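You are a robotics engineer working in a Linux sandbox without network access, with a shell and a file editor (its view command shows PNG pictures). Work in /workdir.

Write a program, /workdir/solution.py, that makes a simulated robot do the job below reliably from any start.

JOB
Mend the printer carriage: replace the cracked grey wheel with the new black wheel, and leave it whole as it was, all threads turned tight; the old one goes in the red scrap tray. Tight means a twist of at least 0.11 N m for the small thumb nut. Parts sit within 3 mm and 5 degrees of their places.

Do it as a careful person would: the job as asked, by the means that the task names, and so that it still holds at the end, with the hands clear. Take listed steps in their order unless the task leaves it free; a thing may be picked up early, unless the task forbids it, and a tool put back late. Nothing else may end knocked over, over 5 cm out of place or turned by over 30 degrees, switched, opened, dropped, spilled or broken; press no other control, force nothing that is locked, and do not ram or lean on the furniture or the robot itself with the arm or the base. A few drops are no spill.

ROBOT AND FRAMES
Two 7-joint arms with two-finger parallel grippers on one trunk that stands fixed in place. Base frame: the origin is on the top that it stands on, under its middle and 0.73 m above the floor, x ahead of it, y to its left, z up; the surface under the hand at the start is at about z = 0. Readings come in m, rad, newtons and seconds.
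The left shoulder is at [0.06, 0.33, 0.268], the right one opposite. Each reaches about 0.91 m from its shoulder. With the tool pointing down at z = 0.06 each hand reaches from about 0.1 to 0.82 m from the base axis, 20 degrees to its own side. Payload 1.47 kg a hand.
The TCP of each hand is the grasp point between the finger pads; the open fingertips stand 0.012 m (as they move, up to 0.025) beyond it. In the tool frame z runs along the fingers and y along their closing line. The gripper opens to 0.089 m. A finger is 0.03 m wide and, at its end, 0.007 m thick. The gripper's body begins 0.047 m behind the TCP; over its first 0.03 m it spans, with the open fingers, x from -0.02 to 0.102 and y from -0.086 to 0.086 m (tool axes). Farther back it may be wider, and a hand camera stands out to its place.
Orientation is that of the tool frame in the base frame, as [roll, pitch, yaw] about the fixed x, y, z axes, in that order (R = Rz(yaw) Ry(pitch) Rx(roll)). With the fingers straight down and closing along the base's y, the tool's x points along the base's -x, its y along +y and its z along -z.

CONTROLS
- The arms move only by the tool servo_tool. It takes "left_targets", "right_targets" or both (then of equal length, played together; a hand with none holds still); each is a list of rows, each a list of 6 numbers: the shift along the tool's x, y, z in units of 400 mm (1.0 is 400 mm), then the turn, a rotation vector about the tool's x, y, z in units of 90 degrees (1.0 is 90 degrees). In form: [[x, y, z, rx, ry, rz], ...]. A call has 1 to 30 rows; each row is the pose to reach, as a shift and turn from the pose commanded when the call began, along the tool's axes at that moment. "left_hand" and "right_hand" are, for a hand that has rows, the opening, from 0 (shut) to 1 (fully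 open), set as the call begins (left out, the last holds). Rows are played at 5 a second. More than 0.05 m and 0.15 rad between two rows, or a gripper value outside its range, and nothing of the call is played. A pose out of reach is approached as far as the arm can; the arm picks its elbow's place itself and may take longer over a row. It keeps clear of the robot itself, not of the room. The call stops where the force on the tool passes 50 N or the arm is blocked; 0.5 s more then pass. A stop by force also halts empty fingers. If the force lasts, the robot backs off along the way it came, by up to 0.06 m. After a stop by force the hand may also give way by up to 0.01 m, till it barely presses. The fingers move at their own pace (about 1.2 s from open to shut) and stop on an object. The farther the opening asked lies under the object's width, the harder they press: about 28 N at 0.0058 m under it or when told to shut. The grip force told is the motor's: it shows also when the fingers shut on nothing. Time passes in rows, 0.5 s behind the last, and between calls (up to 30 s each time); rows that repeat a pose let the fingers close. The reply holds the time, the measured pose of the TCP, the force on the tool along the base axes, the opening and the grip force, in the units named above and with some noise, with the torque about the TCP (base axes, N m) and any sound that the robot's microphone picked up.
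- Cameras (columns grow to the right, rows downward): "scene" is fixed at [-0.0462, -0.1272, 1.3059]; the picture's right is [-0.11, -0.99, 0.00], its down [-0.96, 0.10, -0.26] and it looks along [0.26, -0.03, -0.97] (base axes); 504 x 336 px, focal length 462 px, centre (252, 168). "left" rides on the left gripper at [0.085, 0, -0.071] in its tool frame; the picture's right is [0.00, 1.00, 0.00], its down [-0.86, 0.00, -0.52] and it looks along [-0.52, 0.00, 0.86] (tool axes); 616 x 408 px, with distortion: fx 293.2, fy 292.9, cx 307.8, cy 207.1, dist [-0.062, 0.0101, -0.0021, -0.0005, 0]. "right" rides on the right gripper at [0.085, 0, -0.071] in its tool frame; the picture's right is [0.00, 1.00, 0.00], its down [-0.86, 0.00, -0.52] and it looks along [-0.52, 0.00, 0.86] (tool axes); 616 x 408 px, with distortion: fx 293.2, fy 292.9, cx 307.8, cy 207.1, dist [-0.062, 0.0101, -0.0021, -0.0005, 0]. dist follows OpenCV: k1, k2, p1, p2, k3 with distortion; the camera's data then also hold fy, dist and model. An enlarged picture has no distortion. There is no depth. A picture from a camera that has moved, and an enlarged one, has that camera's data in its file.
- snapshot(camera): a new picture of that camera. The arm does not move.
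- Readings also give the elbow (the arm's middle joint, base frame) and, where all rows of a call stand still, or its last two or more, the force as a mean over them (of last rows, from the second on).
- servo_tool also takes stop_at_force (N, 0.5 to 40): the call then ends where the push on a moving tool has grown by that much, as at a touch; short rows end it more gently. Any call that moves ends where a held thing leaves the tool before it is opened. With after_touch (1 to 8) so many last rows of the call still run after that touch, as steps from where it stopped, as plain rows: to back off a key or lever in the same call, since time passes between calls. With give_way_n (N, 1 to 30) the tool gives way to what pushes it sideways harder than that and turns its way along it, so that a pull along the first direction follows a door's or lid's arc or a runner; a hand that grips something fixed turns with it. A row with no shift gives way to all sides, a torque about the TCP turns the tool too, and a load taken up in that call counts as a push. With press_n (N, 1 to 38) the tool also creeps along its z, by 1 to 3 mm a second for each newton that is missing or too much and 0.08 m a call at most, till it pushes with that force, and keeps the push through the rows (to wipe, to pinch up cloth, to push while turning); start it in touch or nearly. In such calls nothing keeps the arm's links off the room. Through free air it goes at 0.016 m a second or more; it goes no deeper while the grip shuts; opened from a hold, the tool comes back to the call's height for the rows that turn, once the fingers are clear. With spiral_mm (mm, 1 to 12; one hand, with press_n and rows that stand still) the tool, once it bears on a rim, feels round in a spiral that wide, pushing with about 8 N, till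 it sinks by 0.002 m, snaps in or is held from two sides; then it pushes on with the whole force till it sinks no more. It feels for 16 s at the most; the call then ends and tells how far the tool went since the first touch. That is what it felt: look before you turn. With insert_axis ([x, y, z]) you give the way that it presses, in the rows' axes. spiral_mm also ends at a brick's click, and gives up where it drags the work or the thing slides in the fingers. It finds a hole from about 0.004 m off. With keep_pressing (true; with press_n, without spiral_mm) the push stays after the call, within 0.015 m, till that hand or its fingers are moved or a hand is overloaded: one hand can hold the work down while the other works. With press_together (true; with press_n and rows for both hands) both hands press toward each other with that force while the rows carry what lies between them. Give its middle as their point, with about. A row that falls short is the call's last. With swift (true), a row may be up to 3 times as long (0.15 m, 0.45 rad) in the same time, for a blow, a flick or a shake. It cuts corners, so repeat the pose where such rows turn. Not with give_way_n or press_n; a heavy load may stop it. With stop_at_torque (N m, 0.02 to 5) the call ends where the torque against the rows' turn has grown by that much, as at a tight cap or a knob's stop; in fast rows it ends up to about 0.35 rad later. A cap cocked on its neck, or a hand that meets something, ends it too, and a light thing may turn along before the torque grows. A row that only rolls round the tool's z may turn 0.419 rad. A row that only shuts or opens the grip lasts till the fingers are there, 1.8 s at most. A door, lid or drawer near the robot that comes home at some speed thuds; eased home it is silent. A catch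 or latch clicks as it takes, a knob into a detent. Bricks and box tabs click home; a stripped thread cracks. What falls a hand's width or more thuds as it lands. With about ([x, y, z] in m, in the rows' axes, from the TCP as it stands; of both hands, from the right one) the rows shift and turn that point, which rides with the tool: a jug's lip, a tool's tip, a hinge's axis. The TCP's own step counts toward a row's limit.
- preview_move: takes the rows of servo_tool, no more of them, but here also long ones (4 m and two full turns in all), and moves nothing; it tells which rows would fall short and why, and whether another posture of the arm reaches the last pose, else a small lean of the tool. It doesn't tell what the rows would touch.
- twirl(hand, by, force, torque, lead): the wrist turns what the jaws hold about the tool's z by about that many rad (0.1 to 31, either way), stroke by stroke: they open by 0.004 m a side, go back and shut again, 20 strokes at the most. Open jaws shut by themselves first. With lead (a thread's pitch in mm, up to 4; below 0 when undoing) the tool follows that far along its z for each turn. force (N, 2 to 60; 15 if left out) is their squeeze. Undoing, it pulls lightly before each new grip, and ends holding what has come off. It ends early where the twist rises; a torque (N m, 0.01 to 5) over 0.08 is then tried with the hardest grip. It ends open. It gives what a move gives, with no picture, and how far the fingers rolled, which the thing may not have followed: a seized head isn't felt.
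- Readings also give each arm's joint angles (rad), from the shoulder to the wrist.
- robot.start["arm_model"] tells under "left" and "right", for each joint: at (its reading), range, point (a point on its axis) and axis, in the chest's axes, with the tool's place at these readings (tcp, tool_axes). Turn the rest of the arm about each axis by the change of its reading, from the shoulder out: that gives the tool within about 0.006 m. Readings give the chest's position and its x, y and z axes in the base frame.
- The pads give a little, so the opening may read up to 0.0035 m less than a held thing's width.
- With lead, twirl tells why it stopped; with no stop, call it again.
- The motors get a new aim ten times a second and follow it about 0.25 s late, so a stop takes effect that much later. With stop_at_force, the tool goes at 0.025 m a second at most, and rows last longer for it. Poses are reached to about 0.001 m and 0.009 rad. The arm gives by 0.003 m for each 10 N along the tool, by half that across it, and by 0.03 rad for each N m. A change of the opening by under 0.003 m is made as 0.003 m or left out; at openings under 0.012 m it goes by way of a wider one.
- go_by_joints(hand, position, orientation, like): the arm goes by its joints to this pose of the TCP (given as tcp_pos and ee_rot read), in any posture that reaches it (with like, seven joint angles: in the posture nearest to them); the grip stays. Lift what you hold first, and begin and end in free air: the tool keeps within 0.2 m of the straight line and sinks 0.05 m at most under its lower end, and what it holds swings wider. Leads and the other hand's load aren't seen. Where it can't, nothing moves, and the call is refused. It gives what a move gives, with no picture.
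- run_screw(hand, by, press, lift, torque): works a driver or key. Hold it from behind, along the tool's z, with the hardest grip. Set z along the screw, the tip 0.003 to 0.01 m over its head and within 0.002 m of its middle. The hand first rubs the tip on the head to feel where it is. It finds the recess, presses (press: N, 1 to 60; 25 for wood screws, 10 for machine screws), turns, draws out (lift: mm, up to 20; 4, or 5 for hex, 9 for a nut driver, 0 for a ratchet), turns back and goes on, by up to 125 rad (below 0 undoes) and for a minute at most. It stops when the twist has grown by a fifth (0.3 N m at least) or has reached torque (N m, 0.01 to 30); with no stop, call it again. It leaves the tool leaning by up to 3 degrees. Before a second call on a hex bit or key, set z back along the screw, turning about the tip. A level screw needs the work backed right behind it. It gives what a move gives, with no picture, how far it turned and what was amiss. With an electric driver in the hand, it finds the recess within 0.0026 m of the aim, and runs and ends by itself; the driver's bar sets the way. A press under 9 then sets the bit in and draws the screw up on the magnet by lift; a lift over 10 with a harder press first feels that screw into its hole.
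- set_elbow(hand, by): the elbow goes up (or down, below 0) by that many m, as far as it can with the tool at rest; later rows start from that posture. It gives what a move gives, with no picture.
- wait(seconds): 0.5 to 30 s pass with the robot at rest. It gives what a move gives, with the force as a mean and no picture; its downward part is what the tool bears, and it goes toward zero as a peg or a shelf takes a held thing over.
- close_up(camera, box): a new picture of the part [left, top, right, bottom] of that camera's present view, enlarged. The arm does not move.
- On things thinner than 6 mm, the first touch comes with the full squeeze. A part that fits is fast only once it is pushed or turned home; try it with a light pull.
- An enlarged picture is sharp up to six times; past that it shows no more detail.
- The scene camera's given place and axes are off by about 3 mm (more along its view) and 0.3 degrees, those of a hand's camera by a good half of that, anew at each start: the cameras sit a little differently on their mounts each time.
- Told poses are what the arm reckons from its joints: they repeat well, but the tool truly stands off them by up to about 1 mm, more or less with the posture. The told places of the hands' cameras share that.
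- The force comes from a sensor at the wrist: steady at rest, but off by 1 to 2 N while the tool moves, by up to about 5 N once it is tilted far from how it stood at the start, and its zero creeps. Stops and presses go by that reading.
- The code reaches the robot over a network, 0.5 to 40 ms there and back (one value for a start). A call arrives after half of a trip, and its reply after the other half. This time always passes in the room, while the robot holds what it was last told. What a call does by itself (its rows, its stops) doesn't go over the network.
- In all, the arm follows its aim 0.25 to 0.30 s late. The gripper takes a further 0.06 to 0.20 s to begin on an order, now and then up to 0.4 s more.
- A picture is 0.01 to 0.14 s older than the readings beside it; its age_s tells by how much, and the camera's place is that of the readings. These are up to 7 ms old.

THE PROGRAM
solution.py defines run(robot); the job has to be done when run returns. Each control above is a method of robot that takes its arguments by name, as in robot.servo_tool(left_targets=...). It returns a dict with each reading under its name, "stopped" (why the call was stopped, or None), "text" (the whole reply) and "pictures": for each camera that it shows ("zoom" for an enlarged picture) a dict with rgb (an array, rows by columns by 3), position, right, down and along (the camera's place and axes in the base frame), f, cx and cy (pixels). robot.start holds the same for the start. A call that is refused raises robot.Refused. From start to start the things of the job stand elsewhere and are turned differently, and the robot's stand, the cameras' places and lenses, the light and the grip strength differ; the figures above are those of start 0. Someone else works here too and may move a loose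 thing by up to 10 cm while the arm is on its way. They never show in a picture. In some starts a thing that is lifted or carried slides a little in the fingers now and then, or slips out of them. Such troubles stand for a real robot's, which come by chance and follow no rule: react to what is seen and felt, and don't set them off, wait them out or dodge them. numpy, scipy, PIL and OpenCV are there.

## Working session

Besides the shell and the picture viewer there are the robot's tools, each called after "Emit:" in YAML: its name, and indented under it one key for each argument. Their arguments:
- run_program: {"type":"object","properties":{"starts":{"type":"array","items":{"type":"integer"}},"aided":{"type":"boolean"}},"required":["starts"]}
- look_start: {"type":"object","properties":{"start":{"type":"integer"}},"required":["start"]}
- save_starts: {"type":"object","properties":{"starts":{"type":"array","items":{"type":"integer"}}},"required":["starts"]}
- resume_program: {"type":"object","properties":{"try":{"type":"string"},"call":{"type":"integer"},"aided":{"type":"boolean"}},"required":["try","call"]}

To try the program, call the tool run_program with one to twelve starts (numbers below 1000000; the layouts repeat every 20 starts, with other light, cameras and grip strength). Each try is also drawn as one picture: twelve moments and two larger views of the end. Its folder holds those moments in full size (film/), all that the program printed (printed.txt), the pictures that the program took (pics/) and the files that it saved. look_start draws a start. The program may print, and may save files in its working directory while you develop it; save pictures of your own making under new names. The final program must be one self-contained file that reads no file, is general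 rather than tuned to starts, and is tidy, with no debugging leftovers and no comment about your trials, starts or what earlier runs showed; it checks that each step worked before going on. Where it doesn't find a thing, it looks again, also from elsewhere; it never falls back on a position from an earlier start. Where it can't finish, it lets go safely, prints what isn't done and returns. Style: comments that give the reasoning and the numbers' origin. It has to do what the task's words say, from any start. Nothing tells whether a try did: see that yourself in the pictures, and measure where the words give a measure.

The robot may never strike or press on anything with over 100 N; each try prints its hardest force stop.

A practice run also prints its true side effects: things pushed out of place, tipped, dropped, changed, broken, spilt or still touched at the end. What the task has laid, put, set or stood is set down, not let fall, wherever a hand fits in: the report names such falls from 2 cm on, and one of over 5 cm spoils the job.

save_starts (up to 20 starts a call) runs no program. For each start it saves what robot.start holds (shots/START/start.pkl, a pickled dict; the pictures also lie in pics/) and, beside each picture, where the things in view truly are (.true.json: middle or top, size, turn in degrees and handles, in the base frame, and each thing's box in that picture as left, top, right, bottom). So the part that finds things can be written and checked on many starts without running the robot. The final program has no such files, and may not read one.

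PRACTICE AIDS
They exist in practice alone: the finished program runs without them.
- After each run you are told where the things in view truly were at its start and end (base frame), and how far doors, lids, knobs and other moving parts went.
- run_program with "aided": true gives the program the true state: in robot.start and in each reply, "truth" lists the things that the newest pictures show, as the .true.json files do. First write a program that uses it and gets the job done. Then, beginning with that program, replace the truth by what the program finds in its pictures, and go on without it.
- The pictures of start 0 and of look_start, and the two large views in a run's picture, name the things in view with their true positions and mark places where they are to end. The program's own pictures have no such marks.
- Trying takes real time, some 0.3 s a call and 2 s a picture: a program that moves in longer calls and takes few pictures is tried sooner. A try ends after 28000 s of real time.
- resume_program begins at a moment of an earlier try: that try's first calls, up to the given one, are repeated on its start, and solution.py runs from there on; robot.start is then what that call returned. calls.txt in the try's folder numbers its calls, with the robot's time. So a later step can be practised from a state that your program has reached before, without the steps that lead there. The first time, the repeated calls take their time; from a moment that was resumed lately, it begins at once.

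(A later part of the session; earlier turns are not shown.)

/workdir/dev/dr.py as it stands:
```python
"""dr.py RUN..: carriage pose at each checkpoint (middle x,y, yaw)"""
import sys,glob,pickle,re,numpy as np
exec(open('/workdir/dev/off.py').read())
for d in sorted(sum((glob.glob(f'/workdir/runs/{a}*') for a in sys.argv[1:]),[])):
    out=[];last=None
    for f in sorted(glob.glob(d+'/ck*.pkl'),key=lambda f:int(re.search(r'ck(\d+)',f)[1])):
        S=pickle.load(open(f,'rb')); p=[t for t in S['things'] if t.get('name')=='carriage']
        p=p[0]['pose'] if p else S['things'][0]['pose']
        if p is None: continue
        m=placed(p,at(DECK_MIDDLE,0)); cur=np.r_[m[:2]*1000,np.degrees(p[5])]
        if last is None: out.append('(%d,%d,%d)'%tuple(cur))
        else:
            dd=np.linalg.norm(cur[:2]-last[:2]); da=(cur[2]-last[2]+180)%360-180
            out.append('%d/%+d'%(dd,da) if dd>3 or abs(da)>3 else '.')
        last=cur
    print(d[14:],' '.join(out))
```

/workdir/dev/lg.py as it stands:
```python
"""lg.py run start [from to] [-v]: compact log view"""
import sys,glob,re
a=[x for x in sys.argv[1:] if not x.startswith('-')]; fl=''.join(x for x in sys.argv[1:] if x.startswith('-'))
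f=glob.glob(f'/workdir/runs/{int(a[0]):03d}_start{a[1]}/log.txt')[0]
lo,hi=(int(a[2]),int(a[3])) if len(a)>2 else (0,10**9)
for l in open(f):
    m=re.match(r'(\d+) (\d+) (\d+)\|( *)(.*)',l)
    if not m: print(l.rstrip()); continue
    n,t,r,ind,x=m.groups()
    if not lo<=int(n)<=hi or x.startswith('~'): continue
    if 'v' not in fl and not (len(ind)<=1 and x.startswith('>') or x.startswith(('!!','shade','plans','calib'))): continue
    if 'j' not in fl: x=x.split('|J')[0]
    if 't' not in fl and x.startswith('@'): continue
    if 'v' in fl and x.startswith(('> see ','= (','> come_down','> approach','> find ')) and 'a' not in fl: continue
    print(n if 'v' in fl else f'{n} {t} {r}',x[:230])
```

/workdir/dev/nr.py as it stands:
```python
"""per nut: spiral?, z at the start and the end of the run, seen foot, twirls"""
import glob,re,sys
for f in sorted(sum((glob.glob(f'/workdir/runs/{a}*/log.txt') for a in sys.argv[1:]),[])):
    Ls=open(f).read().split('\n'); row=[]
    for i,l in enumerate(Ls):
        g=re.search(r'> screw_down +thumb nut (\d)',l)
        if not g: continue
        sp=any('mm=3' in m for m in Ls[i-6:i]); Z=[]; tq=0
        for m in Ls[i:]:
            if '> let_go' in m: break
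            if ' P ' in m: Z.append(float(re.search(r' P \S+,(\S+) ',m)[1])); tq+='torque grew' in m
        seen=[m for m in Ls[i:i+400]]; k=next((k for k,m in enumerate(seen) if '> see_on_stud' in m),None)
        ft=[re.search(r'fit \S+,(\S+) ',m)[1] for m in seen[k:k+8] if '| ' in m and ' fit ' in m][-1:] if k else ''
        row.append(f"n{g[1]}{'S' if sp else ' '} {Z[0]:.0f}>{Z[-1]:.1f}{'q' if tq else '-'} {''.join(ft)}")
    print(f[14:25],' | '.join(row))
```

Emit:
run_program:
  starts: [84,88,90,92,93,94,95,99,96,86,81,85]
  aided: true

```text
start 84: the program ran to its end; ended at 1295 s after 704 calls; force stops 0; side effects: none; picture: runs/035_start84/film.png
truly, at the start (base frame, m): print head middle [0.25, -0.293, 0.044], turned -17.0 degrees; black wheel middle [0.293, 0.001, 0.005], turned 81.0 degrees; black wheel middle [0.232, -0.254, 0.059], turned -17.0 degrees; black wheel middle [0.286, -0.271, 0.059], turned -17.0 degrees; back plate middle [0.253, -0.283, 0.07], turned -17.0 degrees; small thumb nut middle [0.246, -0.304, 0.084], turned -17.0 degrees; small thumb nut middle [0.232, -0.254, 0.084], turned -17.0 degrees; small thumb nut middle [0.286, -0.271, 0.084], turned -17.0 degrees; cracked grey wheel middle [0.246, -0.304, 0.059], turned -17.0 degrees; red scrap tray top [0.405, -0.102, 0.004], turned -127.0 degrees; leaflet middle [0.59, -0.139, 0.133], turned -90.0 degrees; red scrap tray middle [0.405, -0.102, 0.012], turned -127.0 degrees; brown flat box left back ear middle [0.395, -0.588, 0.002], turned to 0.0 degrees (shut 90.0, open 0.0); brown flat box left side middle [0.283, -0.588, 0.002], turned to 0.0 degrees (shut 90.0, open 0.0); brown flat box left lid wing middle [0.506, -0.598, 0.002], turned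 to 0.0 degrees (shut 90.0, open 0.0); brown flat box back wall middle [0.395, -0.7, 0.002], turned to -0.0 degrees (shut 90.0, open 0.0)
truly, at the end (base frame, m): print head middle [0.251, -0.295, 0.044], turned -17.0 degrees; black wheel middle [0.247, -0.305, 0.059], turned -112.0 degrees; black wheel middle [0.233, -0.256, 0.059], turned -17.0 degrees; black wheel middle [0.287, -0.272, 0.059], turned -17.0 degrees; back plate middle [0.254, -0.285, 0.07], turned -17.0 degrees; small thumb nut middle [0.248, -0.305, 0.084], turned -165.0 degrees; small thumb nut middle [0.233, -0.256, 0.084], turned 113.0 degrees; small thumb nut middle [0.287, -0.272, 0.084], turned 174.0 degrees; cracked grey wheel middle [0.404, -0.101, 0.009], turned 179.0 degrees; red scrap tray top [0.405, -0.102, 0.004], turned -127.0 degrees; corner post middle [0.305, 0.36, 0.035], turned 0.0 degrees; mold base middle [0.37, 0.53, 0.049], turned -90.0 degrees; top frame middle [0.23, 0.53, 0.016], turned -90.0 degrees; corner post middle [0.24, 0.36, 0.035], turned 90.0 degrees; brown flat box left side middle [0.283, -0.588, 0.002], turned to 0.0 degrees (shut 90.0, open 0.0); leaflet middle [0.589, 0.53, 0.133], turned -90.0 degrees
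truly, parts that move: brown flat box left back ear turns from 90 (shut) to 0 (open) degrees: 0 at the start, 0 to 0 on the way, 0 at the end; brown flat box left side turns from 90 (shut) to 0 (open) degrees: 0 at the start, 0 to 0 on the way, 0 at the end; brown flat box left lid wing turns from 90 (shut) to 0 (open) degrees: 0 at the start, 0 to 0 on the way, 0 at the end; brown flat box back wall turns from 90 (shut) to 0 (open) degrees: -0 at the start, -0 to -0 on the way, -0 at the end; brown flat box left front ear turns from 90 (shut) to 0 (open) degrees: -0 at the start, -0 to -0 on the way, -0 at the end
Mishap: the thumb nut 1 slipped out of the fingers.
Mishap: the thumb nut 1 slipped out of the fingers.
The new wheel is on, the nuts are tight, and the old wheel is in the tray.
calls 704 clock 1294.7 real 3970

start 88: the program ran to its end; ended at 1185 s after 611 calls; force stops 0; side effects: none; picture: runs/035_start88/film.png
truly, at the start (base frame, m): print head middle [0.284, -0.273, 0.044], turned -66.0 degrees; black wheel middle [0.188, -0.099, 0.005], turned 60.0 degrees; black wheel middle [0.302, -0.235, 0.059], turned -66.0 degrees; black wheel middle [0.325, -0.286, 0.059], turned -66.0 degrees; back plate middle [0.294, -0.269, 0.07], turned -66.0 degrees; small thumb nut middle [0.274, -0.278, 0.084], turned -66.0 degrees; small thumb nut middle [0.302, -0.235, 0.084], turned -66.0 degrees; small thumb nut middle [0.325, -0.286, 0.084], turned -66.0 degrees; cracked grey wheel middle [0.274, -0.278, 0.059], turned -66.0 degrees; red scrap tray top [0.16, -0.177, 0.004], turned 96.0 degrees; brown flat box left back ear middle [0.345, -0.638, 0.002], turned to 0.0 degrees (shut 90.0, open 0.0); leaflet middle [0.517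, -0.2, 0.133], turned -95.0 degrees; brown flat box left lid wing middle [0.456, -0.648, 0.002], turned to 0.0 degrees (shut 90.0, open 0.0); brown flat box left side middle [0.233, -0.638, 0.002], turned to 0.0 degrees (shut 90.0, open 0.0); brown flat box back wall middle [0.345, -0.75, 0.002], turned to -0.0 degrees (shut 90.0, open 0.0); brown flat box lid middle [0.452, -0.75, 0.002], turned to 0.0 degrees (shut 90.0, open 0.0)
truly, at the end (base frame, m): print head middle [0.285, -0.272, 0.044], turned -66.0 degrees; black wheel middle [0.275, -0.276, 0.059], turned 60.0 degrees; black wheel middle [0.303, -0.233, 0.059], turned -66.0 degrees; black wheel middle [0.325, -0.284, 0.059], turned -66.0 degrees; back plate middle [0.294, -0.268, 0.07], turned -66.0 degrees; small thumb nut middle [0.275, -0.277, 0.084], turned 62.0 degrees; small thumb nut middle [0.303, -0.233, 0.084], turned 27.0 degrees; small thumb nut middle [0.326, -0.285, 0.084], turned 163.0 degrees; cracked grey wheel middle [0.161, -0.177, 0.009], turned -141.0 degrees; red scrap tray top [0.16, -0.177, 0.004], turned 96.0 degrees; leaflet middle [0.539, 0.48, 0.133], turned -90.0 degrees; mold base middle [0.32, 0.48, 0.049], turned -90.0 degrees; top frame middle [0.18, 0.48, 0.016], turned -90.0 degrees; corner post middle [0.255, 0.31, 0.035], turned 0.0 degrees; brown flat box left back ear middle [0.345, -0.638, 0.002], turned to 0.0 degrees (shut 90.0, open 0.0); resin rook middle [0.375, 0.295, 0.025], turned 180.0 degrees
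truly, parts that move: brown flat box left back ear turns from 90 (shut) to 0 (open) degrees: 0 at the start, 0 to 0 on the way, 0 at the end; brown flat box left lid wing turns from 90 (shut) to 0 (open) degrees: 0 at the start, 0 to 0 on the way, 0 at the end; brown flat box left side turns from 90 (shut) to 0 (open) degrees: 0 at the start, 0 to 0 on the way, 0 at the end; brown flat box back wall turns from 90 (shut) to 0 (open) degrees: -0 at the start, -0 to -0 on the way, -0 at the end; brown flat box lid turns from 90 (shut) to 0 (open) degrees: 0 at the start, 0 to 0 on the way, 0 at the end; brown flat box left front ear turns from 90 (shut) to 0 (open) degrees: -0 at the start, -0 to -0 on the way, -0 at the end
The new wheel is on, the nuts are tight, and the old wheel is in the tray.
calls 611 clock 1184.7 real 3334

start 90: the program ran to its end; ended at 1241 s after 610 calls; force stops 0; side effects: none; picture: runs/035_start90/film.png
truly, at the start (base frame, m): print head middle [0.204, -0.25, 0.044], turned -171.0 degrees; black wheel middle [0.153, 0.046, 0.005], turned 164.0 degrees; black wheel middle [0.182, -0.286, 0.059], turned -171.0 degrees; back plate middle [0.206, -0.261, 0.07], turned -171.0 degrees; small thumb nut middle [0.203, -0.24, 0.084], turned -171.0 degrees; small thumb nut middle [0.237, -0.278, 0.084], turned -171.0 degrees; small thumb nut middle [0.182, -0.286, 0.084], turned -171.0 degrees; cracked grey wheel middle [0.203, -0.24, 0.059], turned -171.0 degrees; red scrap tray top [0.237, -0.093, 0.004], turned -67.0 degrees; leaflet middle [0.511, -0.258, 0.133], turned -102.0 degrees; red scrap tray middle [0.237, -0.093, 0.012], turned -67.0 degrees; brown flat box left back ear middle [0.345, -0.638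, 0.002], turned to 0.0 degrees (shut 90.0, open 0.0); resin bishop middle [0.395, 0.22, 0.028], turned 180.0 degrees; brown flat box left lid wing middle [0.456, -0.648, 0.002], turned to 0.0 degrees (shut 90.0, open 0.0); brown flat box left side middle [0.233, -0.638, 0.002], turned to 0.0 degrees (shut 90.0, open 0.0); brown flat box back wall middle [0.345, -0.75, 0.002], turned to -0.0 degrees (shut 90.0, open 0.0)
truly, at the end (base frame, m): print head middle [0.204, -0.253, 0.044], turned -172.0 degrees; black wheel middle [0.203, -0.242, 0.059], turned 115.0 degrees; black wheel middle [0.236, -0.281, 0.059], turned -172.0 degrees; black wheel middle [0.181, -0.288, 0.059], turned -172.0 degrees; back plate middle [0.206, -0.263, 0.07], turned -172.0 degrees; small thumb nut middle [0.203, -0.242, 0.084], turned -112.0 degrees; small thumb nut middle [0.236, -0.28, 0.084], turned -30.0 degrees; small thumb nut middle [0.181, -0.288, 0.084], turned 60.0 degrees; cracked grey wheel middle [0.236, -0.092, 0.009], turned -142.0 degrees; red scrap tray top [0.237, -0.093, 0.004], turned -67.0 degrees; leaflet middle [0.539, 0.48, 0.133], turned -90.0 degrees; mold base middle [0.32, 0.48, 0.049], turned -90.0 degrees; top frame middle [0.18, 0.48, 0.016], turned -90.0 degrees; corner post middle [0.255, 0.31, 0.035], turned 0.0 degrees; brown flat box left back ear middle [0.345, -0.638, 0.002], turned to 0.0 degrees (shut 90.0, open 0.0); resin rook middle [0.375, 0.295, 0.025], turned 180.0 degrees
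truly, parts that move: brown flat box left back ear turns from 90 (shut) to 0 (open) degrees: 0 at the start, 0 to 0 on the way, 0 at the end; brown flat box left lid wing turns from 90 (shut) to 0 (open) degrees: 0 at the start, 0 to 0 on the way, 0 at the end; brown flat box left side turns from 90 (shut) to 0 (open) degrees: 0 at the start, 0 to 0 on the way, 0 at the end; brown flat box back wall turns from 90 (shut) to 0 (open) degrees: -0 at the start, -0 to -0 on the way, -0 at the end; brown flat box lid turns from 90 (shut) to 0 (open) degrees: 0 at the start, 0 to 0 on the way, 0 at the end; brown flat box left front ear turns from 90 (shut) to 0 (open) degrees: -0 at the start, -0 to -0 on the way, -0 at the end
The new wheel is on, the nuts are tight, and the old wheel is in the tray.
calls 610 clock 1240.5 real 3708

start 92: the program ran to its end; ended at 1227 s after 630 calls; force stops 0; side effects: none; picture: runs/035_start92/film.png
truly, at the start (base frame, m): print head middle [0.377, -0.087, 0.044], turned -57.0 degrees; black wheel middle [0.21, -0.248, 0.005], turned -174.0 degrees; black wheel middle [0.389, -0.046, 0.059], turned -57.0 degrees; black wheel middle [0.419, -0.093, 0.059], turned -57.0 degrees; back plate middle [0.386, -0.081, 0.07], turned -57.0 degrees; small thumb nut middle [0.368, -0.093, 0.084], turned -57.0 degrees; small thumb nut middle [0.389, -0.046, 0.084], turned -57.0 degrees; small thumb nut middle [0.419, -0.093, 0.084], turned -57.0 degrees; cracked grey wheel middle [0.368, -0.093, 0.059], turned -57.0 degrees; red scrap tray top [0.31, -0.269, 0.004], turned 146.0 degrees; leaflet middle [0.582, -0.363, 0.133], turned -83.0 degrees; resin bishop middle [0.445, 0.17, 0.028], turned 180.0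 degrees; resin pawn middle [0.37, 0.17, 0.022], turned 180.0 degrees; brown flat box left back ear middle [0.395, -0.688, 0.002], turned to 0.0 degrees (shut 90.0, open 0.0); resin rook middle [0.425, 0.245, 0.025], turned 180.0 degrees; red scrap tray middle [0.31, -0.269, 0.012], turned 146.0 degrees
truly, at the end (base frame, m): print head middle [0.376, -0.086, 0.044], turned -57.0 degrees; black wheel middle [0.367, -0.092, 0.059], turned 156.0 degrees; black wheel middle [0.387, -0.045, 0.059], turned -57.0 degrees; black wheel middle [0.419, -0.092, 0.059], turned -56.0 degrees; back plate middle [0.385, -0.08, 0.07], turned -56.0 degrees; small thumb nut middle [0.367, -0.092, 0.084], turned 50.0 degrees; small thumb nut middle [0.388, -0.045, 0.084], turned 160.0 degrees; small thumb nut middle [0.418, -0.092, 0.084], turned 117.0 degrees; cracked grey wheel middle [0.311, -0.269, 0.009], turned -78.0 degrees; red scrap tray top [0.31, -0.269, 0.004], turned 146.0 degrees; mold base middle [0.37, 0.43, 0.049], turned -90.0 degrees; top frame middle [0.23, 0.43, 0.016], turned -90.0 degrees; leaflet middle [0.589, 0.43, 0.133], turned -90.0 degrees; leaflet middle [0.582, -0.363, 0.133], turned -83.0 degrees; corner post middle [0.305, 0.26, 0.035], turned 0.0 degrees; corner post middle [0.24, 0.26, 0.035], turned 90.0 degrees
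truly, parts that move: brown flat box left back ear turns from 90 (shut) to 0 (open) degrees: 0 at the start, 0 to 0 on the way, 0 at the end; brown flat box left lid wing turns from 90 (shut) to 0 (open) degrees: 0 at the start, 0 to 0 on the way, 0 at the end; brown flat box left side turns from 90 (shut) to 0 (open) degrees: 0 at the start, 0 to 0 on the way, 0 at the end; brown flat box left front ear turns from 90 (shut) to 0 (open) degrees: -0 at the start, -0 to -0 on the way, -0 at the end
The new wheel is on, the nuts are tight, and the old wheel is in the tray.
calls 629 clock 1227.4 real 3295

start 93: the program ran to its end; ended at 1265 s after 658 calls; force stops 0; side effects: none; picture: runs/035_start93/film.png
truly, at the start (base frame, m): print head middle [0.226, -0.066, 0.044], turned -46.0 degrees; black wheel middle [0.225, -0.365, 0.005], turned 159.0 degrees; black wheel middle [0.229, -0.024, 0.059], turned -46.0 degrees; back plate middle [0.233, -0.059, 0.07], turned -46.0 degrees; small thumb nut middle [0.218, -0.074, 0.084], turned -46.0 degrees; small thumb nut middle [0.229, -0.024, 0.084], turned -46.0 degrees; small thumb nut middle [0.268, -0.064, 0.084], turned -46.0 degrees; cracked grey wheel middle [0.218, -0.074, 0.059], turned -46.0 degrees; red scrap tray top [0.306, -0.24, 0.004], turned -9.0 degrees; leaflet middle [0.51, -0.3, 0.133], turned -77.0 degrees; resin bishop middle [0.395, 0.17, 0.028], turned -180.0 degrees; red scrap tray middle [0.306, -0.24, 0.012], turned -9.0 degrees; resin rook middle [0.375, 0.245, 0.025], turned -180.0 degrees; brown flat box left back ear middle [0.345, -0.688, 0.002], turned to 0.0 degrees (shut 90.0, open 0.0); corner post middle [0.19, 0.195, 0.035], turned -90.0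 degrees; brown flat box left lid wing middle [0.456, -0.698, 0.002], turned to 0.0 degrees (shut 90.0, open 0.0)
truly, at the end (base frame, m): print head middle [0.226, -0.065, 0.044], turned -45.0 degrees; black wheel middle [0.219, -0.073, 0.059], turned 133.0 degrees; black wheel middle [0.229, -0.023, 0.059], turned -45.0 degrees; black wheel middle [0.268, -0.063, 0.059], turned -45.0 degrees; back plate middle [0.234, -0.058, 0.07], turned -45.0 degrees; small thumb nut middle [0.218, -0.073, 0.084], turned 60.0 degrees; small thumb nut middle [0.229, -0.023, 0.084], turned -142.0 degrees; small thumb nut middle [0.269, -0.063, 0.084], turned 131.0 degrees; cracked grey wheel middle [0.307, -0.239, 0.009], turned 53.0 degrees; red scrap tray top [0.306, -0.24, 0.004], turned -9.0 degrees; leaflet middle [0.539, 0.43, 0.133], turned -90.0 degrees; mold base middle [0.32, 0.43, 0.049], turned -90.0 degrees; leaflet middle [0.51, -0.3, 0.133], turned -77.0 degrees; top frame middle [0.18, 0.43, 0.016], turned -90.0 degrees; corner post middle [0.255, 0.26, 0.035], turned 0.0 degrees; brown flat box left side middle [0.233, -0.688, 0.002], turned to 0.0 degrees (shut 90.0, open 0.0)
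truly, parts that move: brown flat box left back ear turns from 90 (shut) to 0 (open) degrees: 0 at the start, 0 to 0 on the way, 0 at the end; brown flat box left lid wing turns from 90 (shut) to 0 (open) degrees: 0 at the start, 0 to 0 on the way, 0 at the end; brown flat box left side turns from 90 (shut) to 0 (open) degrees: 0 at the start, 0 to 0 on the way, 0 at the end; brown flat box left front ear turns from 90 (shut) to 0 (open) degrees: -0 at the start, -0 to -0 on the way, -0 at the end
The new wheel is on, the nuts are tight, and the old wheel is in the tray.
calls 658 clock 1264.9 real 3264

start 94: the program ran to its end; ended at 1245 s after 630 calls; force stops 0; side effects: none; picture: runs/035_start94/film.png
truly, at the start (base frame, m): print head middle [0.135, -0.117, 0.044], turned -90.0 degrees; black wheel middle [0.331, -0.233, 0.005], turned 70.0 degrees; black wheel middle [0.167, -0.089, 0.059], turned -90.0 degrees; back plate middle [0.146, -0.117, 0.07], turned -90.0 degrees; small thumb nut middle [0.124, -0.117, 0.084], turned -90.0 degrees; small thumb nut middle [0.167, -0.089, 0.084], turned -90.0 degrees; small thumb nut middle [0.167, -0.145, 0.084], turned -90.0 degrees; cracked grey wheel middle [0.124, -0.117, 0.059], turned -90.0 degrees; red scrap tray top [0.369, -0.141, 0.004], turned -97.0 degrees; leaflet middle [0.559, -0.252, 0.133], turned -94.0 degrees; red scrap tray middle [0.369, -0.141, 0.012], turned -97.0 degrees; resin bishop middle [0.445, 0.17, 0.028], turned 180.0 degrees; resin pawn middle [0.37, 0.17, 0.022], turned 180.0 degrees; resin rook middle [0.425, 0.245, 0.025], turned 180.0 degrees; brown flat box left back ear middle [0.395, -0.688, 0.002], turned to 0.0 degrees (shut 90.0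, open 0.0); brown flat box left side middle [0.283, -0.688, 0.002], turned to 0.0 degrees (shut 90.0, open 0.0)
truly, at the end (base frame, m): print head middle [0.132, -0.117, 0.044], turned -90.0 degrees; black wheel middle [0.121, -0.117, 0.059], turned 97.0 degrees; black wheel middle [0.164, -0.089, 0.059], turned -91.0 degrees; black wheel middle [0.164, -0.145, 0.059], turned -89.0 degrees; back plate middle [0.143, -0.117, 0.07], turned -90.0 degrees; small thumb nut middle [0.121, -0.117, 0.084], turned 117.0 degrees; small thumb nut middle [0.164, -0.089, 0.084], turned 166.0 degrees; small thumb nut middle [0.164, -0.145, 0.084], turned 12.0 degrees; cracked grey wheel middle [0.37, -0.142, 0.009], turned -103.0 degrees; red scrap tray top [0.369, -0.141, 0.004], turned -97.0 degrees; mold base middle [0.37, 0.43, 0.049], turned -90.0 degrees; top frame middle [0.23, 0.43, 0.016], turned -90.0 degrees; leaflet middle [0.589, 0.43, 0.133], turned -90.0 degrees; corner post middle [0.305, 0.26, 0.035], turned 0.0 degrees; corner post middle [0.24, 0.26, 0.035], turned 90.0 degrees; brown flat box left side middle [0.283, -0.688, 0.002], turned to 0.0 degrees (shut 90.0, open 0.0)
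truly, parts that move: brown flat box left back ear turns from 90 (shut) to 0 (open) degrees: 0 at the start, 0 to 0 on the way, 0 at the end; brown flat box left side turns from 90 (shut) to 0 (open) degrees: 0 at the start, 0 to 0 on the way, 0 at the end; brown flat box left lid wing turns from 90 (shut) to 0 (open) degrees: 0 at the start, 0 to 0 on the way, 0 at the end; brown flat box left front ear turns from 90 (shut) to 0 (open) degrees: -0 at the start, -0 to -0 on the way, -0 at the end
Mishap: the back plate isn't down on its seat.
The new wheel is on, the nuts are tight, and the old wheel is in the tray.
calls 630 clock 1245.4 real 3956

start 95: the program ran to its end; ended at 1262 s after 654 calls; force stops 0; side effects: none; picture: runs/035_start95/film.png
truly, at the start (base frame, m): print head middle [0.306, -0.154, 0.044], turned -104.0 degrees; black wheel middle [0.346, 0.0, 0.005], turned -94.0 degrees; black wheel middle [0.344, -0.135, 0.059], turned -104.0 degrees; black wheel middle [0.33, -0.189, 0.059], turned -104.0 degrees; back plate middle [0.316, -0.157, 0.07], turned -104.0 degrees; small thumb nut middle [0.295, -0.151, 0.084], turned -104.0 degrees; small thumb nut middle [0.344, -0.135, 0.084], turned -104.0 degrees; small thumb nut middle [0.33, -0.189, 0.084], turned -104.0 degrees; cracked grey wheel middle [0.295, -0.151, 0.059], turned -104.0 degrees; red scrap tray top [0.133, -0.149, 0.004], turned 105.0 degrees; leaflet middle [0.545, -0.16, 0.133], turned -91.0 degrees; brown flat box left lid wing middle [0.456, -0.598, 0.002], turned to 0.0 degrees (shut 90.0, open 0.0); brown flat box left back ear middle [0.345, -0.588, 0.002], turned to 0.0 degrees (shut 90.0, open 0.0); brown flat box left side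 middle [0.233, -0.588, 0.002], turned to 0.0 degrees (shut 90.0, open 0.0); resin bishop middle [0.395, 0.27, 0.028], turned -180.0 degrees; brown flat box lid middle [0.453, -0.7, 0.002], turned to 0.0 degrees (shut 90.0, open 0.0)
truly, at the end (base frame, m): print head middle [0.305, -0.165, 0.044], turned -94.0 degrees; black wheel middle [0.294, -0.164, 0.059], turned -99.0 degrees; black wheel middle [0.335, -0.195, 0.059], turned -95.0 degrees; back plate middle [0.315, -0.165, 0.07], turned -94.0 degrees; small thumb nut middle [0.294, -0.164, 0.084], turned 87.0 degrees; small thumb nut middle [0.338, -0.139, 0.084], turned 45.0 degrees; small thumb nut middle [0.334, -0.195, 0.084], turned -8.0 degrees; cracked grey wheel middle [0.133, -0.149, 0.009], turned -132.0 degrees; red scrap tray top [0.133, -0.149, 0.004], turned 105.0 degrees; leaflet middle [0.539, 0.53, 0.133], turned -90.0 degrees; mold base middle [0.32, 0.53, 0.049], turned -90.0 degrees; corner post middle [0.255, 0.36, 0.035], turned 0.0 degrees; brown flat box left back ear middle [0.345, -0.588, 0.002], turned to 0.0 degrees (shut 90.0, open 0.0); resin rook middle [0.375, 0.345, 0.025], turned -180.0 degrees; corner post middle [0.19, 0.36, 0.035], turned 90.0 degrees; top frame middle [0.18, 0.53, 0.016], turned -90.0 degrees
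truly, parts that move: brown flat box left lid wing turns from 90 (shut) to 0 (open) degrees: 0 at the start, 0 to 0 on the way, 0 at the end; brown flat box left back ear turns from 90 (shut) to 0 (open) degrees: 0 at the start, 0 to 0 on the way, 0 at the end; brown flat box left side turns from 90 (shut) to 0 (open) degrees: 0 at the start, 0 to 0 on the way, 0 at the end; brown flat box lid turns from 90 (shut) to 0 (open) degrees: 0 at the start, 0 to 0 on the way, 0 at the end; brown flat box back wall turns from 90 (shut) to 0 (open) degrees: -0 at the start, -0 to -0 on the way, -0 at the end; brown flat box left front ear turns from 90 (shut) to 0 (open) degrees: -0 at the start, -0 to -0 on the way, -0 at the end
Mishap: the fingers didn't shut on the black wheel.
The new wheel is on, the nuts are tight, and the old wheel is in the tray.
calls 653 clock 1262.0 real 3774

start 99: the program ran to its end; ended at 1203 s after 633 calls; force stops 0; side effects: none; picture: runs/035_start99/film.png
truly, at the start (base frame, m): print head middle [0.298, -0.235, 0.044], turned -98.0 degrees; black wheel middle [0.38, -0.173, 0.005], turned -35.0 degrees; black wheel middle [0.333, -0.212, 0.059], turned -98.0 degrees; black wheel middle [0.326, -0.267, 0.059], turned -98.0 degrees; back plate middle [0.308, -0.237, 0.07], turned -98.0 degrees; small thumb nut middle [0.287, -0.234, 0.084], turned -97.0 degrees; small thumb nut middle [0.333, -0.212, 0.084], turned -97.0 degrees; small thumb nut middle [0.326, -0.267, 0.084], turned -97.0 degrees; cracked grey wheel middle [0.287, -0.234, 0.059], turned -98.0 degrees; red scrap tray top [0.3, -0.36, 0.004], turned -90.0 degrees; leaflet middle [0.539, -0.132, 0.133], turned -86.0 degrees; resin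 bishop middle [0.445, 0.22, 0.028], turned -180.0 degrees; brown flat box left back ear middle [0.395, -0.638, 0.002], turned to 0.0 degrees (shut 90.0, open 0.0); resin pawn middle [0.37, 0.22, 0.022], turned -180.0 degrees; brown flat box left side middle [0.283, -0.638, 0.002], turned to 0.0 degrees (shut 90.0, open 0.0); red scrap tray middle [0.3, -0.36, 0.012], turned -90.0 degrees
truly, at the end (base frame, m): print head middle [0.299, -0.236, 0.044], turned -97.0 degrees; black wheel middle [0.289, -0.234, 0.059], turned 86.0 degrees; black wheel middle [0.334, -0.212, 0.059], turned -97.0 degrees; black wheel middle [0.327, -0.267, 0.059], turned -97.0 degrees; back plate middle [0.31, -0.238, 0.07], turned -97.0 degrees; small thumb nut middle [0.288, -0.234, 0.084], turned -10.0 degrees; small thumb nut middle [0.334, -0.212, 0.084], turned 132.0 degrees; small thumb nut middle [0.327, -0.267, 0.084], turned 114.0 degrees; cracked grey wheel middle [0.301, -0.362, 0.009], turned -90.0 degrees; red scrap tray top [0.3, -0.36, 0.004], turned -90.0 degrees; mold base middle [0.37, 0.48, 0.049], turned -90.0 degrees; top frame middle [0.23, 0.48, 0.016], turned -90.0 degrees; corner post middle [0.305, 0.31, 0.035], turned 0.0 degrees; leaflet middle [0.589, 0.48, 0.133], turned -90.0 degrees; red scrap tray middle [0.3, -0.36, 0.012], turned -90.0 degrees; corner post middle [0.24, 0.31, 0.035], turned 90.0 degrees
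truly, parts that move: brown flat box left back ear turns from 90 (shut) to 0 (open) degrees: 0 at the start, 0 to 0 on the way, 0 at the end; brown flat box left side turns from 90 (shut) to 0 (open) degrees: 0 at the start, 0 to 0 on the way, 0 at the end; brown flat box left lid wing turns from 90 (shut) to 0 (open) degrees: 0 at the start, 0 to 0 on the way, 0 at the end; brown flat box back wall turns from 90 (shut) to 0 (open) degrees: -0 at the start, -0 to -0 on the way, -0 at the end; brown flat box left front ear turns from 90 (shut) to 0 (open) degrees: -0 at the start, -0 to -0 on the way, -0 at the end
The new wheel is on, the nuts are tight, and the old wheel is in the tray.
calls 633 clock 1203.1 real 3407

start 96: the program ran to its end; ended at 1227 s after 623 calls; force stops 0; side effects: none; picture: runs/035_start96/film.png
truly, at the start (base frame, m): print head middle [0.214, 0.15, 0.044], turned -136.0 degrees; black wheel middle [0.339, -0.004, 0.005], turned -169.0 degrees; spacer middle [0.256, 0.146, 0.05], turned -136.0 degrees; black wheel middle [0.256, 0.146, 0.059], turned -136.0 degrees; black wheel middle [0.216, 0.107, 0.059], turned -136.0 degrees; back plate middle [0.221, 0.142, 0.07], turned -136.0 degrees; small thumb nut middle [0.206, 0.158, 0.084], turned -136.0 degrees; small thumb nut middle [0.256, 0.146, 0.084], turned -136.0 degrees; small thumb nut middle [0.216, 0.107, 0.084], turned -136.0 degrees; red scrap tray top [0.193, -0.048, 0.004], turned 132.0 degrees; leaflet middle [0.501, 0.094, 0.133], turned -92.0 degrees; resin bishop middle [0.395, 0.42, 0.028], turned -180.0 degrees; resin pawn middle [0.32, 0.42, 0.022], turned -180.0 degrees; resin rook middle [0.375, 0.495, 0.025], turned -180.0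 degrees; corner post middle [0.255, 0.445, 0.035], turned -90.0 degrees; corner post middle [0.255, 0.51, 0.035], turned 0.0 degrees
truly, at the end (base frame, m): print head middle [0.212, 0.149, 0.044], turned -135.0 degrees; spacer middle [0.204, 0.157, 0.05], turned -135.0 degrees; spacer middle [0.254, 0.146, 0.05], turned -135.0 degrees; black wheel middle [0.254, 0.146, 0.059], turned -135.0 degrees; spacer middle [0.215, 0.107, 0.05], turned -136.0 degrees; black wheel middle [0.215, 0.107, 0.059], turned -136.0 degrees; back plate middle [0.219, 0.142, 0.07], turned -135.0 degrees; small thumb nut middle [0.204, 0.157, 0.084], turned 24.0 degrees; small thumb nut middle [0.255, 0.146, 0.084], turned 136.0 degrees; small thumb nut middle [0.215, 0.107, 0.084], turned 62.0 degrees; cracked grey wheel middle [0.192, -0.048, 0.009], turned -136.0 degrees; red scrap tray top [0.193, -0.048, 0.004], turned 132.0 degrees; corner post middle [0.255, 0.51, 0.035], turned 0.0 degrees; corner post middle [0.255, 0.445, 0.035], turned -90.0 degrees; resin rook middle [0.375, 0.495, 0.025], turned -180.0 degrees; resin pawn middle [0.32, 0.42, 0.022], turned -180.0 degrees
truly, parts that move: brown flat box left back ear turns from 90 (shut) to 0 (open) degrees: 0 at the start, 0 to 0 on the way, 0 at the end; brown flat box back wall turns from 90 (shut) to 0 (open) degrees: -0 at the start, -0 to -0 on the way, -0 at the end; brown flat box left side turns from 90 (shut) to 0 (open) degrees: 0 at the start, 0 to 0 on the way, 0 at the end; brown flat box left lid wing turns from 90 (shut) to 0 (open) degrees: 0 at the start, 0 to 0 on the way, 0 at the end
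The new wheel is on, the nuts are tight, and the old wheel is in the tray.
calls 623 clock 1227.3 real 3301

start 86: the program ran to its end; ended at 1253 s after 660 calls; force stops 0; side effects: none; picture: runs/035_start86/film.png
truly, at the start (base frame, m): print head middle [0.343, -0.162, 0.044], turned -107.0 degrees; spacer middle [0.332, -0.159, 0.05], turned -107.0 degrees; black wheel middle [0.382, -0.145, 0.059], turned -107.0 degrees; black wheel middle [0.365, -0.198, 0.059], turned -107.0 degrees; back plate middle [0.353, -0.165, 0.07], turned -107.0 degrees; small thumb nut middle [0.332, -0.159, 0.084], turned -107.0 degrees; small thumb nut middle [0.382, -0.145, 0.084], turned -107.0 degrees; small thumb nut middle [0.365, -0.198, 0.084], turned -107.0 degrees; cracked grey wheel middle [0.332, -0.159, 0.059], turned -107.0 degrees; red scrap tray top [0.3, -0.31, 0.004], turned -90.0 degrees; leaflet middle [0.537, -0.102, 0.133], turned -95.0 degrees; brown flat box left back ear middle [0.395, -0.588, 0.002], turned to 0.0 degrees (shut 90.0, open 0.0); brown flat box left lid wing middle [0.506, -0.598, 0.002], turned to 0.0 degrees (shut 90.0, open 0.0); red scrap tray middle [0.3, -0.31, 0.012], turned -90.0 degrees; brown flat box left side middle [0.283, -0.588, 0.002], turned to 0.0 degrees (shut 90.0, open 0.0); brown flat box back wall middle [0.395, -0.7, 0.002], turned to -0.0 degrees (shut 90.0, open 0.0)
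truly, at the end (base frame, m): print head middle [0.345, -0.163, 0.044], turned -107.0 degrees; black wheel middle [0.335, -0.159, 0.059], turned -142.0 degrees; black wheel middle [0.384, -0.146, 0.059], turned -109.0 degrees; black wheel middle [0.368, -0.199, 0.059], turned -107.0 degrees; back plate middle [0.355, -0.165, 0.07], turned -107.0 degrees; small thumb nut middle [0.335, -0.16, 0.084], turned 112.0 degrees; small thumb nut middle [0.384, -0.146, 0.084], turned 38.0 degrees; small thumb nut middle [0.368, -0.199, 0.084], turned 125.0 degrees; cracked grey wheel middle [0.3, -0.311, 0.009], turned -111.0 degrees; red scrap tray top [0.3, -0.31, 0.004], turned -90.0 degrees; corner post middle [0.305, 0.36, 0.035], turned 0.0 degrees; mold base middle [0.37, 0.53, 0.049], turned -90.0 degrees; top frame middle [0.23, 0.53, 0.016], turned -90.0 degrees; corner post middle [0.24, 0.36, 0.035], turned 90.0 degrees; brown flat box left side middle [0.283, -0.588, 0.002], turned to 0.0 degrees (shut 90.0, open 0.0); leaflet middle [0.589, 0.53, 0.133], turned -90.0 degrees
truly, parts that move: brown flat box left back ear turns from 90 (shut) to 0 (open) degrees: 0 at the start, 0 to 0 on the way, 0 at the end; brown flat box left lid wing turns from 90 (shut) to 0 (open) degrees: 0 at the start, 0 to 0 on the way, 0 at the end; brown flat box left side turns from 90 (shut) to 0 (open) degrees: 0 at the start, 0 to 0 on the way, 0 at the end; brown flat box back wall turns from 90 (shut) to 0 (open) degrees: -0 at the start, -0 to -0 on the way, -0 at the end; brown flat box left front ear turns from 90 (shut) to 0 (open) degrees: -0 at the start, -0 to -0 on the way, -0 at the end
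The new wheel is on, the nuts are tight, and the old wheel is in the tray.
calls 659 clock 1252.8 real 3305

start 81: the program ran to its end; ended at 666 s after 382 calls; force stops 0; side effects: none; picture: runs/035_start81/film.png
truly, at the start (base frame, m): print head middle [0.21, -0.011, 0.044], turned -49.0 degrees; black wheel middle [0.333, -0.068, 0.005], turned 130.0 degrees; black wheel middle [0.216, 0.031, 0.059], turned -49.0 degrees; back plate middle [0.218, -0.004, 0.07], turned -49.0 degrees; small thumb nut middle [0.202, -0.018, 0.084], turned -49.0 degrees; small thumb nut middle [0.216, 0.031, 0.084], turned -49.0 degrees; small thumb nut middle [0.253, -0.011, 0.084], turned -49.0 degrees; cracked grey wheel middle [0.202, -0.018, 0.059], turned -49.0 degrees; red scrap tray top [0.336, -0.215, 0.004], turned 67.0 degrees; leaflet middle [0.559, -0.177, 0.133], turned -91.0 degrees; resin bishop middle [0.445, 0.27, 0.028], turned 180.0 degrees; resin pawn middle [0.37, 0.27, 0.022], turned 180.0 degrees; red scrap tray middle [0.336, -0.215, 0.012], turned 67.0 degrees; resin rook middle [0.425, 0.345, 0.025], turned 180.0 degrees
truly, at the end (base frame, m): print head middle [0.228, -0.017, 0.044], turned -5.0 degrees; spacer middle [0.227, -0.028, 0.05], turned -5.0 degrees; black wheel middle [0.333, -0.068, 0.005], turned 130.0 degrees; black wheel middle [0.203, 0.017, 0.059], turned -5.0 degrees; black wheel middle [0.259, 0.012, 0.059], turned -5.0 degrees; back plate middle [0.281, 0.198, 0.006], turned -45.0 degrees; small thumb nut middle [0.3, 0.099, 0.007], turned -147.0 degrees; small thumb nut middle [0.341, 0.039, 0.007], turned 174.0 degrees; small thumb nut middle [0.281, -0.119, 0.007], turned 175.0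 degrees; cracked grey wheel middle [0.336, -0.216, 0.009], turned -35.0 degrees; red scrap tray top [0.336, -0.215, 0.004], turned 67.0 degrees; corner post middle [0.305, 0.36, 0.035], turned 0.0 degrees; mold base middle [0.37, 0.53, 0.049], turned -90.0 degrees; top frame middle [0.23, 0.53, 0.016], turned -90.0 degrees; corner post middle [0.24, 0.36, 0.035], turned 90.0 degrees; brown flat box left side middle [0.283, -0.588, 0.002], turned to 0.0 degrees (shut 90.0, open 0.0)
truly, parts that move: brown flat box left side turns from 90 (shut) to 0 (open) degrees: 0 at the start, 0 to 0 on the way, 0 at the end; brown flat box left back ear turns from 90 (shut) to 0 (open) degrees: 0 at the start, 0 to 0 on the way, 0 at the end; brown flat box left lid wing turns from 90 (shut) to 0 (open) degrees: 0 at the start, 0 to 0 on the way, 0 at the end; brown flat box left front ear turns from 90 (shut) to 0 (open) degrees: -0 at the start, -0 to -0 on the way, -0 at the end; brown flat box back wall turns from 90 (shut) to 0 (open) degrees: -0 at the start, -0 to -0 on the way, -0 at the end
Mishap: neither hand gets at the black wheel.
Mishap: neither hand gets at the black wheel.
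Mishap: neither hand gets at the black wheel.
Mishap: neither hand gets at the black wheel.
Mishap: neither hand gets at the black wheel.
Mishap: neither hand gets at the black wheel.
Mishap: neither hand gets at the black wheel.
Mishap: neither hand gets at the black wheel.
Mishap: neither hand gets at the black wheel.
Not done: put on the black wheel; put on the back plate; put on the thumb nut 1; put on the thumb nut 2; put on the thumb nut 3; turn the nuts tight; put the carriage back in its place; see that the cracked wheel is in the tray.
calls 382 clock 665.9 real 1640

start 85: the program ran to its end; ended at 1124 s after 598 calls; force stops 0; side effects: none; picture: runs/035_start85/film.png
truly, at the start (base frame, m): print head middle [0.326, -0.181, 0.044], turned -50.0 degrees; black wheel middle [0.261, -0.073, 0.005], turned 63.0 degrees; black wheel middle [0.333, -0.139, 0.059], turned -50.0 degrees; black wheel middle [0.369, -0.182, 0.059], turned -50.0 degrees; back plate middle [0.335, -0.174, 0.07], turned -50.0 degrees; small thumb nut middle [0.318, -0.188, 0.084], turned -50.0 degrees; small thumb nut middle [0.333, -0.139, 0.084], turned -50.0 degrees; small thumb nut middle [0.369, -0.182, 0.084], turned -50.0 degrees; cracked grey wheel middle [0.318, -0.188, 0.059], turned -50.0 degrees; red scrap tray top [0.274, -0.328, 0.004], turned -152.0 degrees; leaflet middle [0.546, -0.26, 0.133], turned -99.0 degrees; resin bishop middle [0.445, 0.17, 0.028], turned 180.0 degrees; resin pawn middle [0.37, 0.17, 0.022], turned 180.0 degrees; resin rook middle [0.425, 0.245, 0.025], turned 180.0 degrees; brown flat box left back ear middle [0.395, -0.688, 0.002], turned to 0.0 degrees (shut 90.0, open 0.0); brown flat box left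 side middle [0.283, -0.688, 0.002], turned to 0.0 degrees (shut 90.0, open 0.0)
truly, at the end (base frame, m): print head middle [0.329, -0.182, 0.044], turned -43.0 degrees; black wheel middle [0.321, -0.19, 0.059], turned 9.0 degrees; black wheel middle [0.33, -0.139, 0.059], turned -43.0 degrees; black wheel middle [0.371, -0.178, 0.059], turned -44.0 degrees; back plate middle [0.336, -0.175, 0.07], turned -44.0 degrees; small thumb nut middle [0.321, -0.19, 0.084], turned 69.0 degrees; small thumb nut middle [0.33, -0.14, 0.084], turned 176.0 degrees; small thumb nut middle [0.371, -0.178, 0.084], turned -80.0 degrees; cracked grey wheel middle [0.274, -0.328, 0.009], turned 26.0 degrees; red scrap tray top [0.274, -0.328, 0.004], turned -152.0 degrees; mold base middle [0.37, 0.43, 0.049], turned -90.0 degrees; top frame middle [0.23, 0.43, 0.016], turned -90.0 degrees; leaflet middle [0.589, 0.43, 0.133], turned -90.0 degrees; red scrap tray middle [0.274, -0.328, 0.012], turned -152.0 degrees; corner post middle [0.305, 0.26, 0.035], turned 0.0 degrees; corner post middle [0.24, 0.26, 0.035], turned 90.0 degrees
truly, parts that move: brown flat box left back ear turns from 90 (shut) to 0 (open) degrees: 0 at the start, 0 to 0 on the way, 0 at the end; brown flat box left side turns from 90 (shut) to 0 (open) degrees: 0 at the start, 0 to 0 on the way, 0 at the end; brown flat box left lid wing turns from 90 (shut) to 0 (open) degrees: 0 at the start, 0 to 0 on the way, 0 at the end; brown flat box left front ear turns from 90 (shut) to 0 (open) degrees: -0 at the start, -0 to -0 on the way, -0 at the end
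Mishap: the fingers didn't shut on the black wheel.
The new wheel is on, the nuts are tight, and the old wheel is in the tray.
calls 598 clock 1124.4 real 3180
```

```bash
cd /workdir; python dev/lg.py 35 81 | cut -c1-150 | tail -42 | head -24; ls runs/035_start81/*.pkl | tr '\n' ' '; python dev/nr.py 035 | cut -c1-130; python dev/dr.py 035 | cut -c1-150
```

```text
51 72 206 > loosen 
55 86 215 plans [ 0.203 -0.021  0.     0.     0.     5.425] [('l', 3, 42, 7, 'R')]
76 119 246 calib [-0.57  0.48  2.39  0.43 -1.7   0.43] [ 0.202  -0.0172  0.0003  0.0042 -0.0043  5.4244]
140 233 683 > take_off  thumb nut 1
179 330 951 > take_off  thumb nut 2
218 427 1224 > take_off  thumb nut 3
258 526 1488 > take_off  back plate
281 558 1524 > pick_out_old 
285 561 1527 shade 0.46
285 561 1528 shade 0.16
285 561 1528 shade 0.05
285 561 1528 > scrap 
312 599 1565 > put_on  black wheel
312 599 1565 !! neither hand gets at the black wheel
312 599 1565 > let_go 
312 599 1565 > put_on  black wheel
312 599 1565 !! neither hand gets at the black wheel
312 599 1565 > let_go 
312 599 1565 > survey 
347 625 1596 > put_on  black wheel
347 625 1597 !! neither hand gets at the black wheel
347 625 1597 > let_go 
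347 625 1597 > put_on  black wheel
347 625 1597 !! neither hand gets at the black wheel
runs/035_start81/ck0.pkl runs/035_start81/ck140.pkl runs/035_start81/ck179.pkl runs/035_start81/ck218.pkl runs/035_start81/ck258.pkl runs/035_start81/ck281.pkl runs/035_start81/ck285.pkl runs/035_start81/ck312.pkl runs/035_start81/ck51.pkl 035_start81 
035_start84 n1  110>104.4q 77.6 | n2  110>104.1q 76.8 | n3  110>105.0q 77.4
035_start85 n1  109>103.9q 76.4 | n2  109>104.5q 76.5 | n3S 109>103.6q 76.9
035_start86 n1  109>103.8q 77.0 | n2  109>104.2q 77.7 | n3  109>105.1q 78.1
035_start88 n1  109>104.9q 77.8 | n2  110>105.1q 78.2 | n3  109>104.1q 77.7
035_start90 n1S 109>103.8q 77.5 | n2S 109>104.2q 77.1 | n3  109>104.1q 76.9
035_start92 n1  109>103.7q 77.1 | n2  109>104.3q 77.2 | n3S 109>104.0q 77.7
035_start93 n1  109>102.9q 77.6 | n2  109>103.7q 76.9 | n3  108>103.9q 76.7
035_start94 n1S 109>104.5q 77.2 | n2  110>105.1q 78.8 | n3S 109>105.2q 77.2
035_start95 n1  110>104.6q 77.5 | n2S 109>104.3q 77.2 | n3  110>104.1q 77.5
035_start96 n1S 109>103.9q 77.5 | n2  110>105.1q 77.3 | n3  110>104.1q 77.7
035_start99 n1  109>104.2q 76.9 | n2  109>103.9q 77.1 | n3  109>103.5q 77.2
035_start81 (217,-5,310) . . 3/+5 11/+20 10/+18 . .
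035_start84 (250,-281,343) 110/+0 2/+3 36/+110 16/+25 22/+36 . . . . 3/-5 6/-10 6/-11 . 104/-148
035_start85 (333,-171,309) . . 5/+10 . 9/+18 . . . . 3/-11 4/-9 3/-4 . .
035_start86 (353,-167,252) 71/+0 . 0/+4 11/+17 7/+10 . . . . 7/-17 5/-10 8/-14 . 60/+10
035_start88 (293,-268,294) 150/-29 . . 13/+21 2/+4 . . 3/+2 . 10/-27 . 3/-4 . 136/+34
035_start90 (206,-259,188) 115/-29 . 2/+3 6/+10 8/+14 . . 3/+2 . 5/-17 3/-1 . . 112/+18
035_start92 (389,-80,303) 0/-29 . 1/+3 7/+10 24/+38 . . . . 1/-8 . . . 26/-11
035_start93 (233,-57,314) . . 6/+16 3/+5 28/+46 . . 3/+4 . 21/-56 5/-6 2/-4 . 36/-5
035_start94 (143,-116,269) 71/+0 . 1/+4 3/+5 4/+5 . . 4/+2 . 1/-7 6/-10 4/-2 . 75/+0
035_start95 (316,-156,255) . . . . . . . . . 6/-17 . . 0/+27 .
035_start96 (220,142,224) 50/+0 . 0/+3 4/+6 3/+5 . . . . 7/-21 3/-7 . 70/+0 101/+15
035_start99 (309,-237,262) 50/+0 . 7/+23 . 10/+18 . . . . 6/-13 4/-1 . . 40/-29
```

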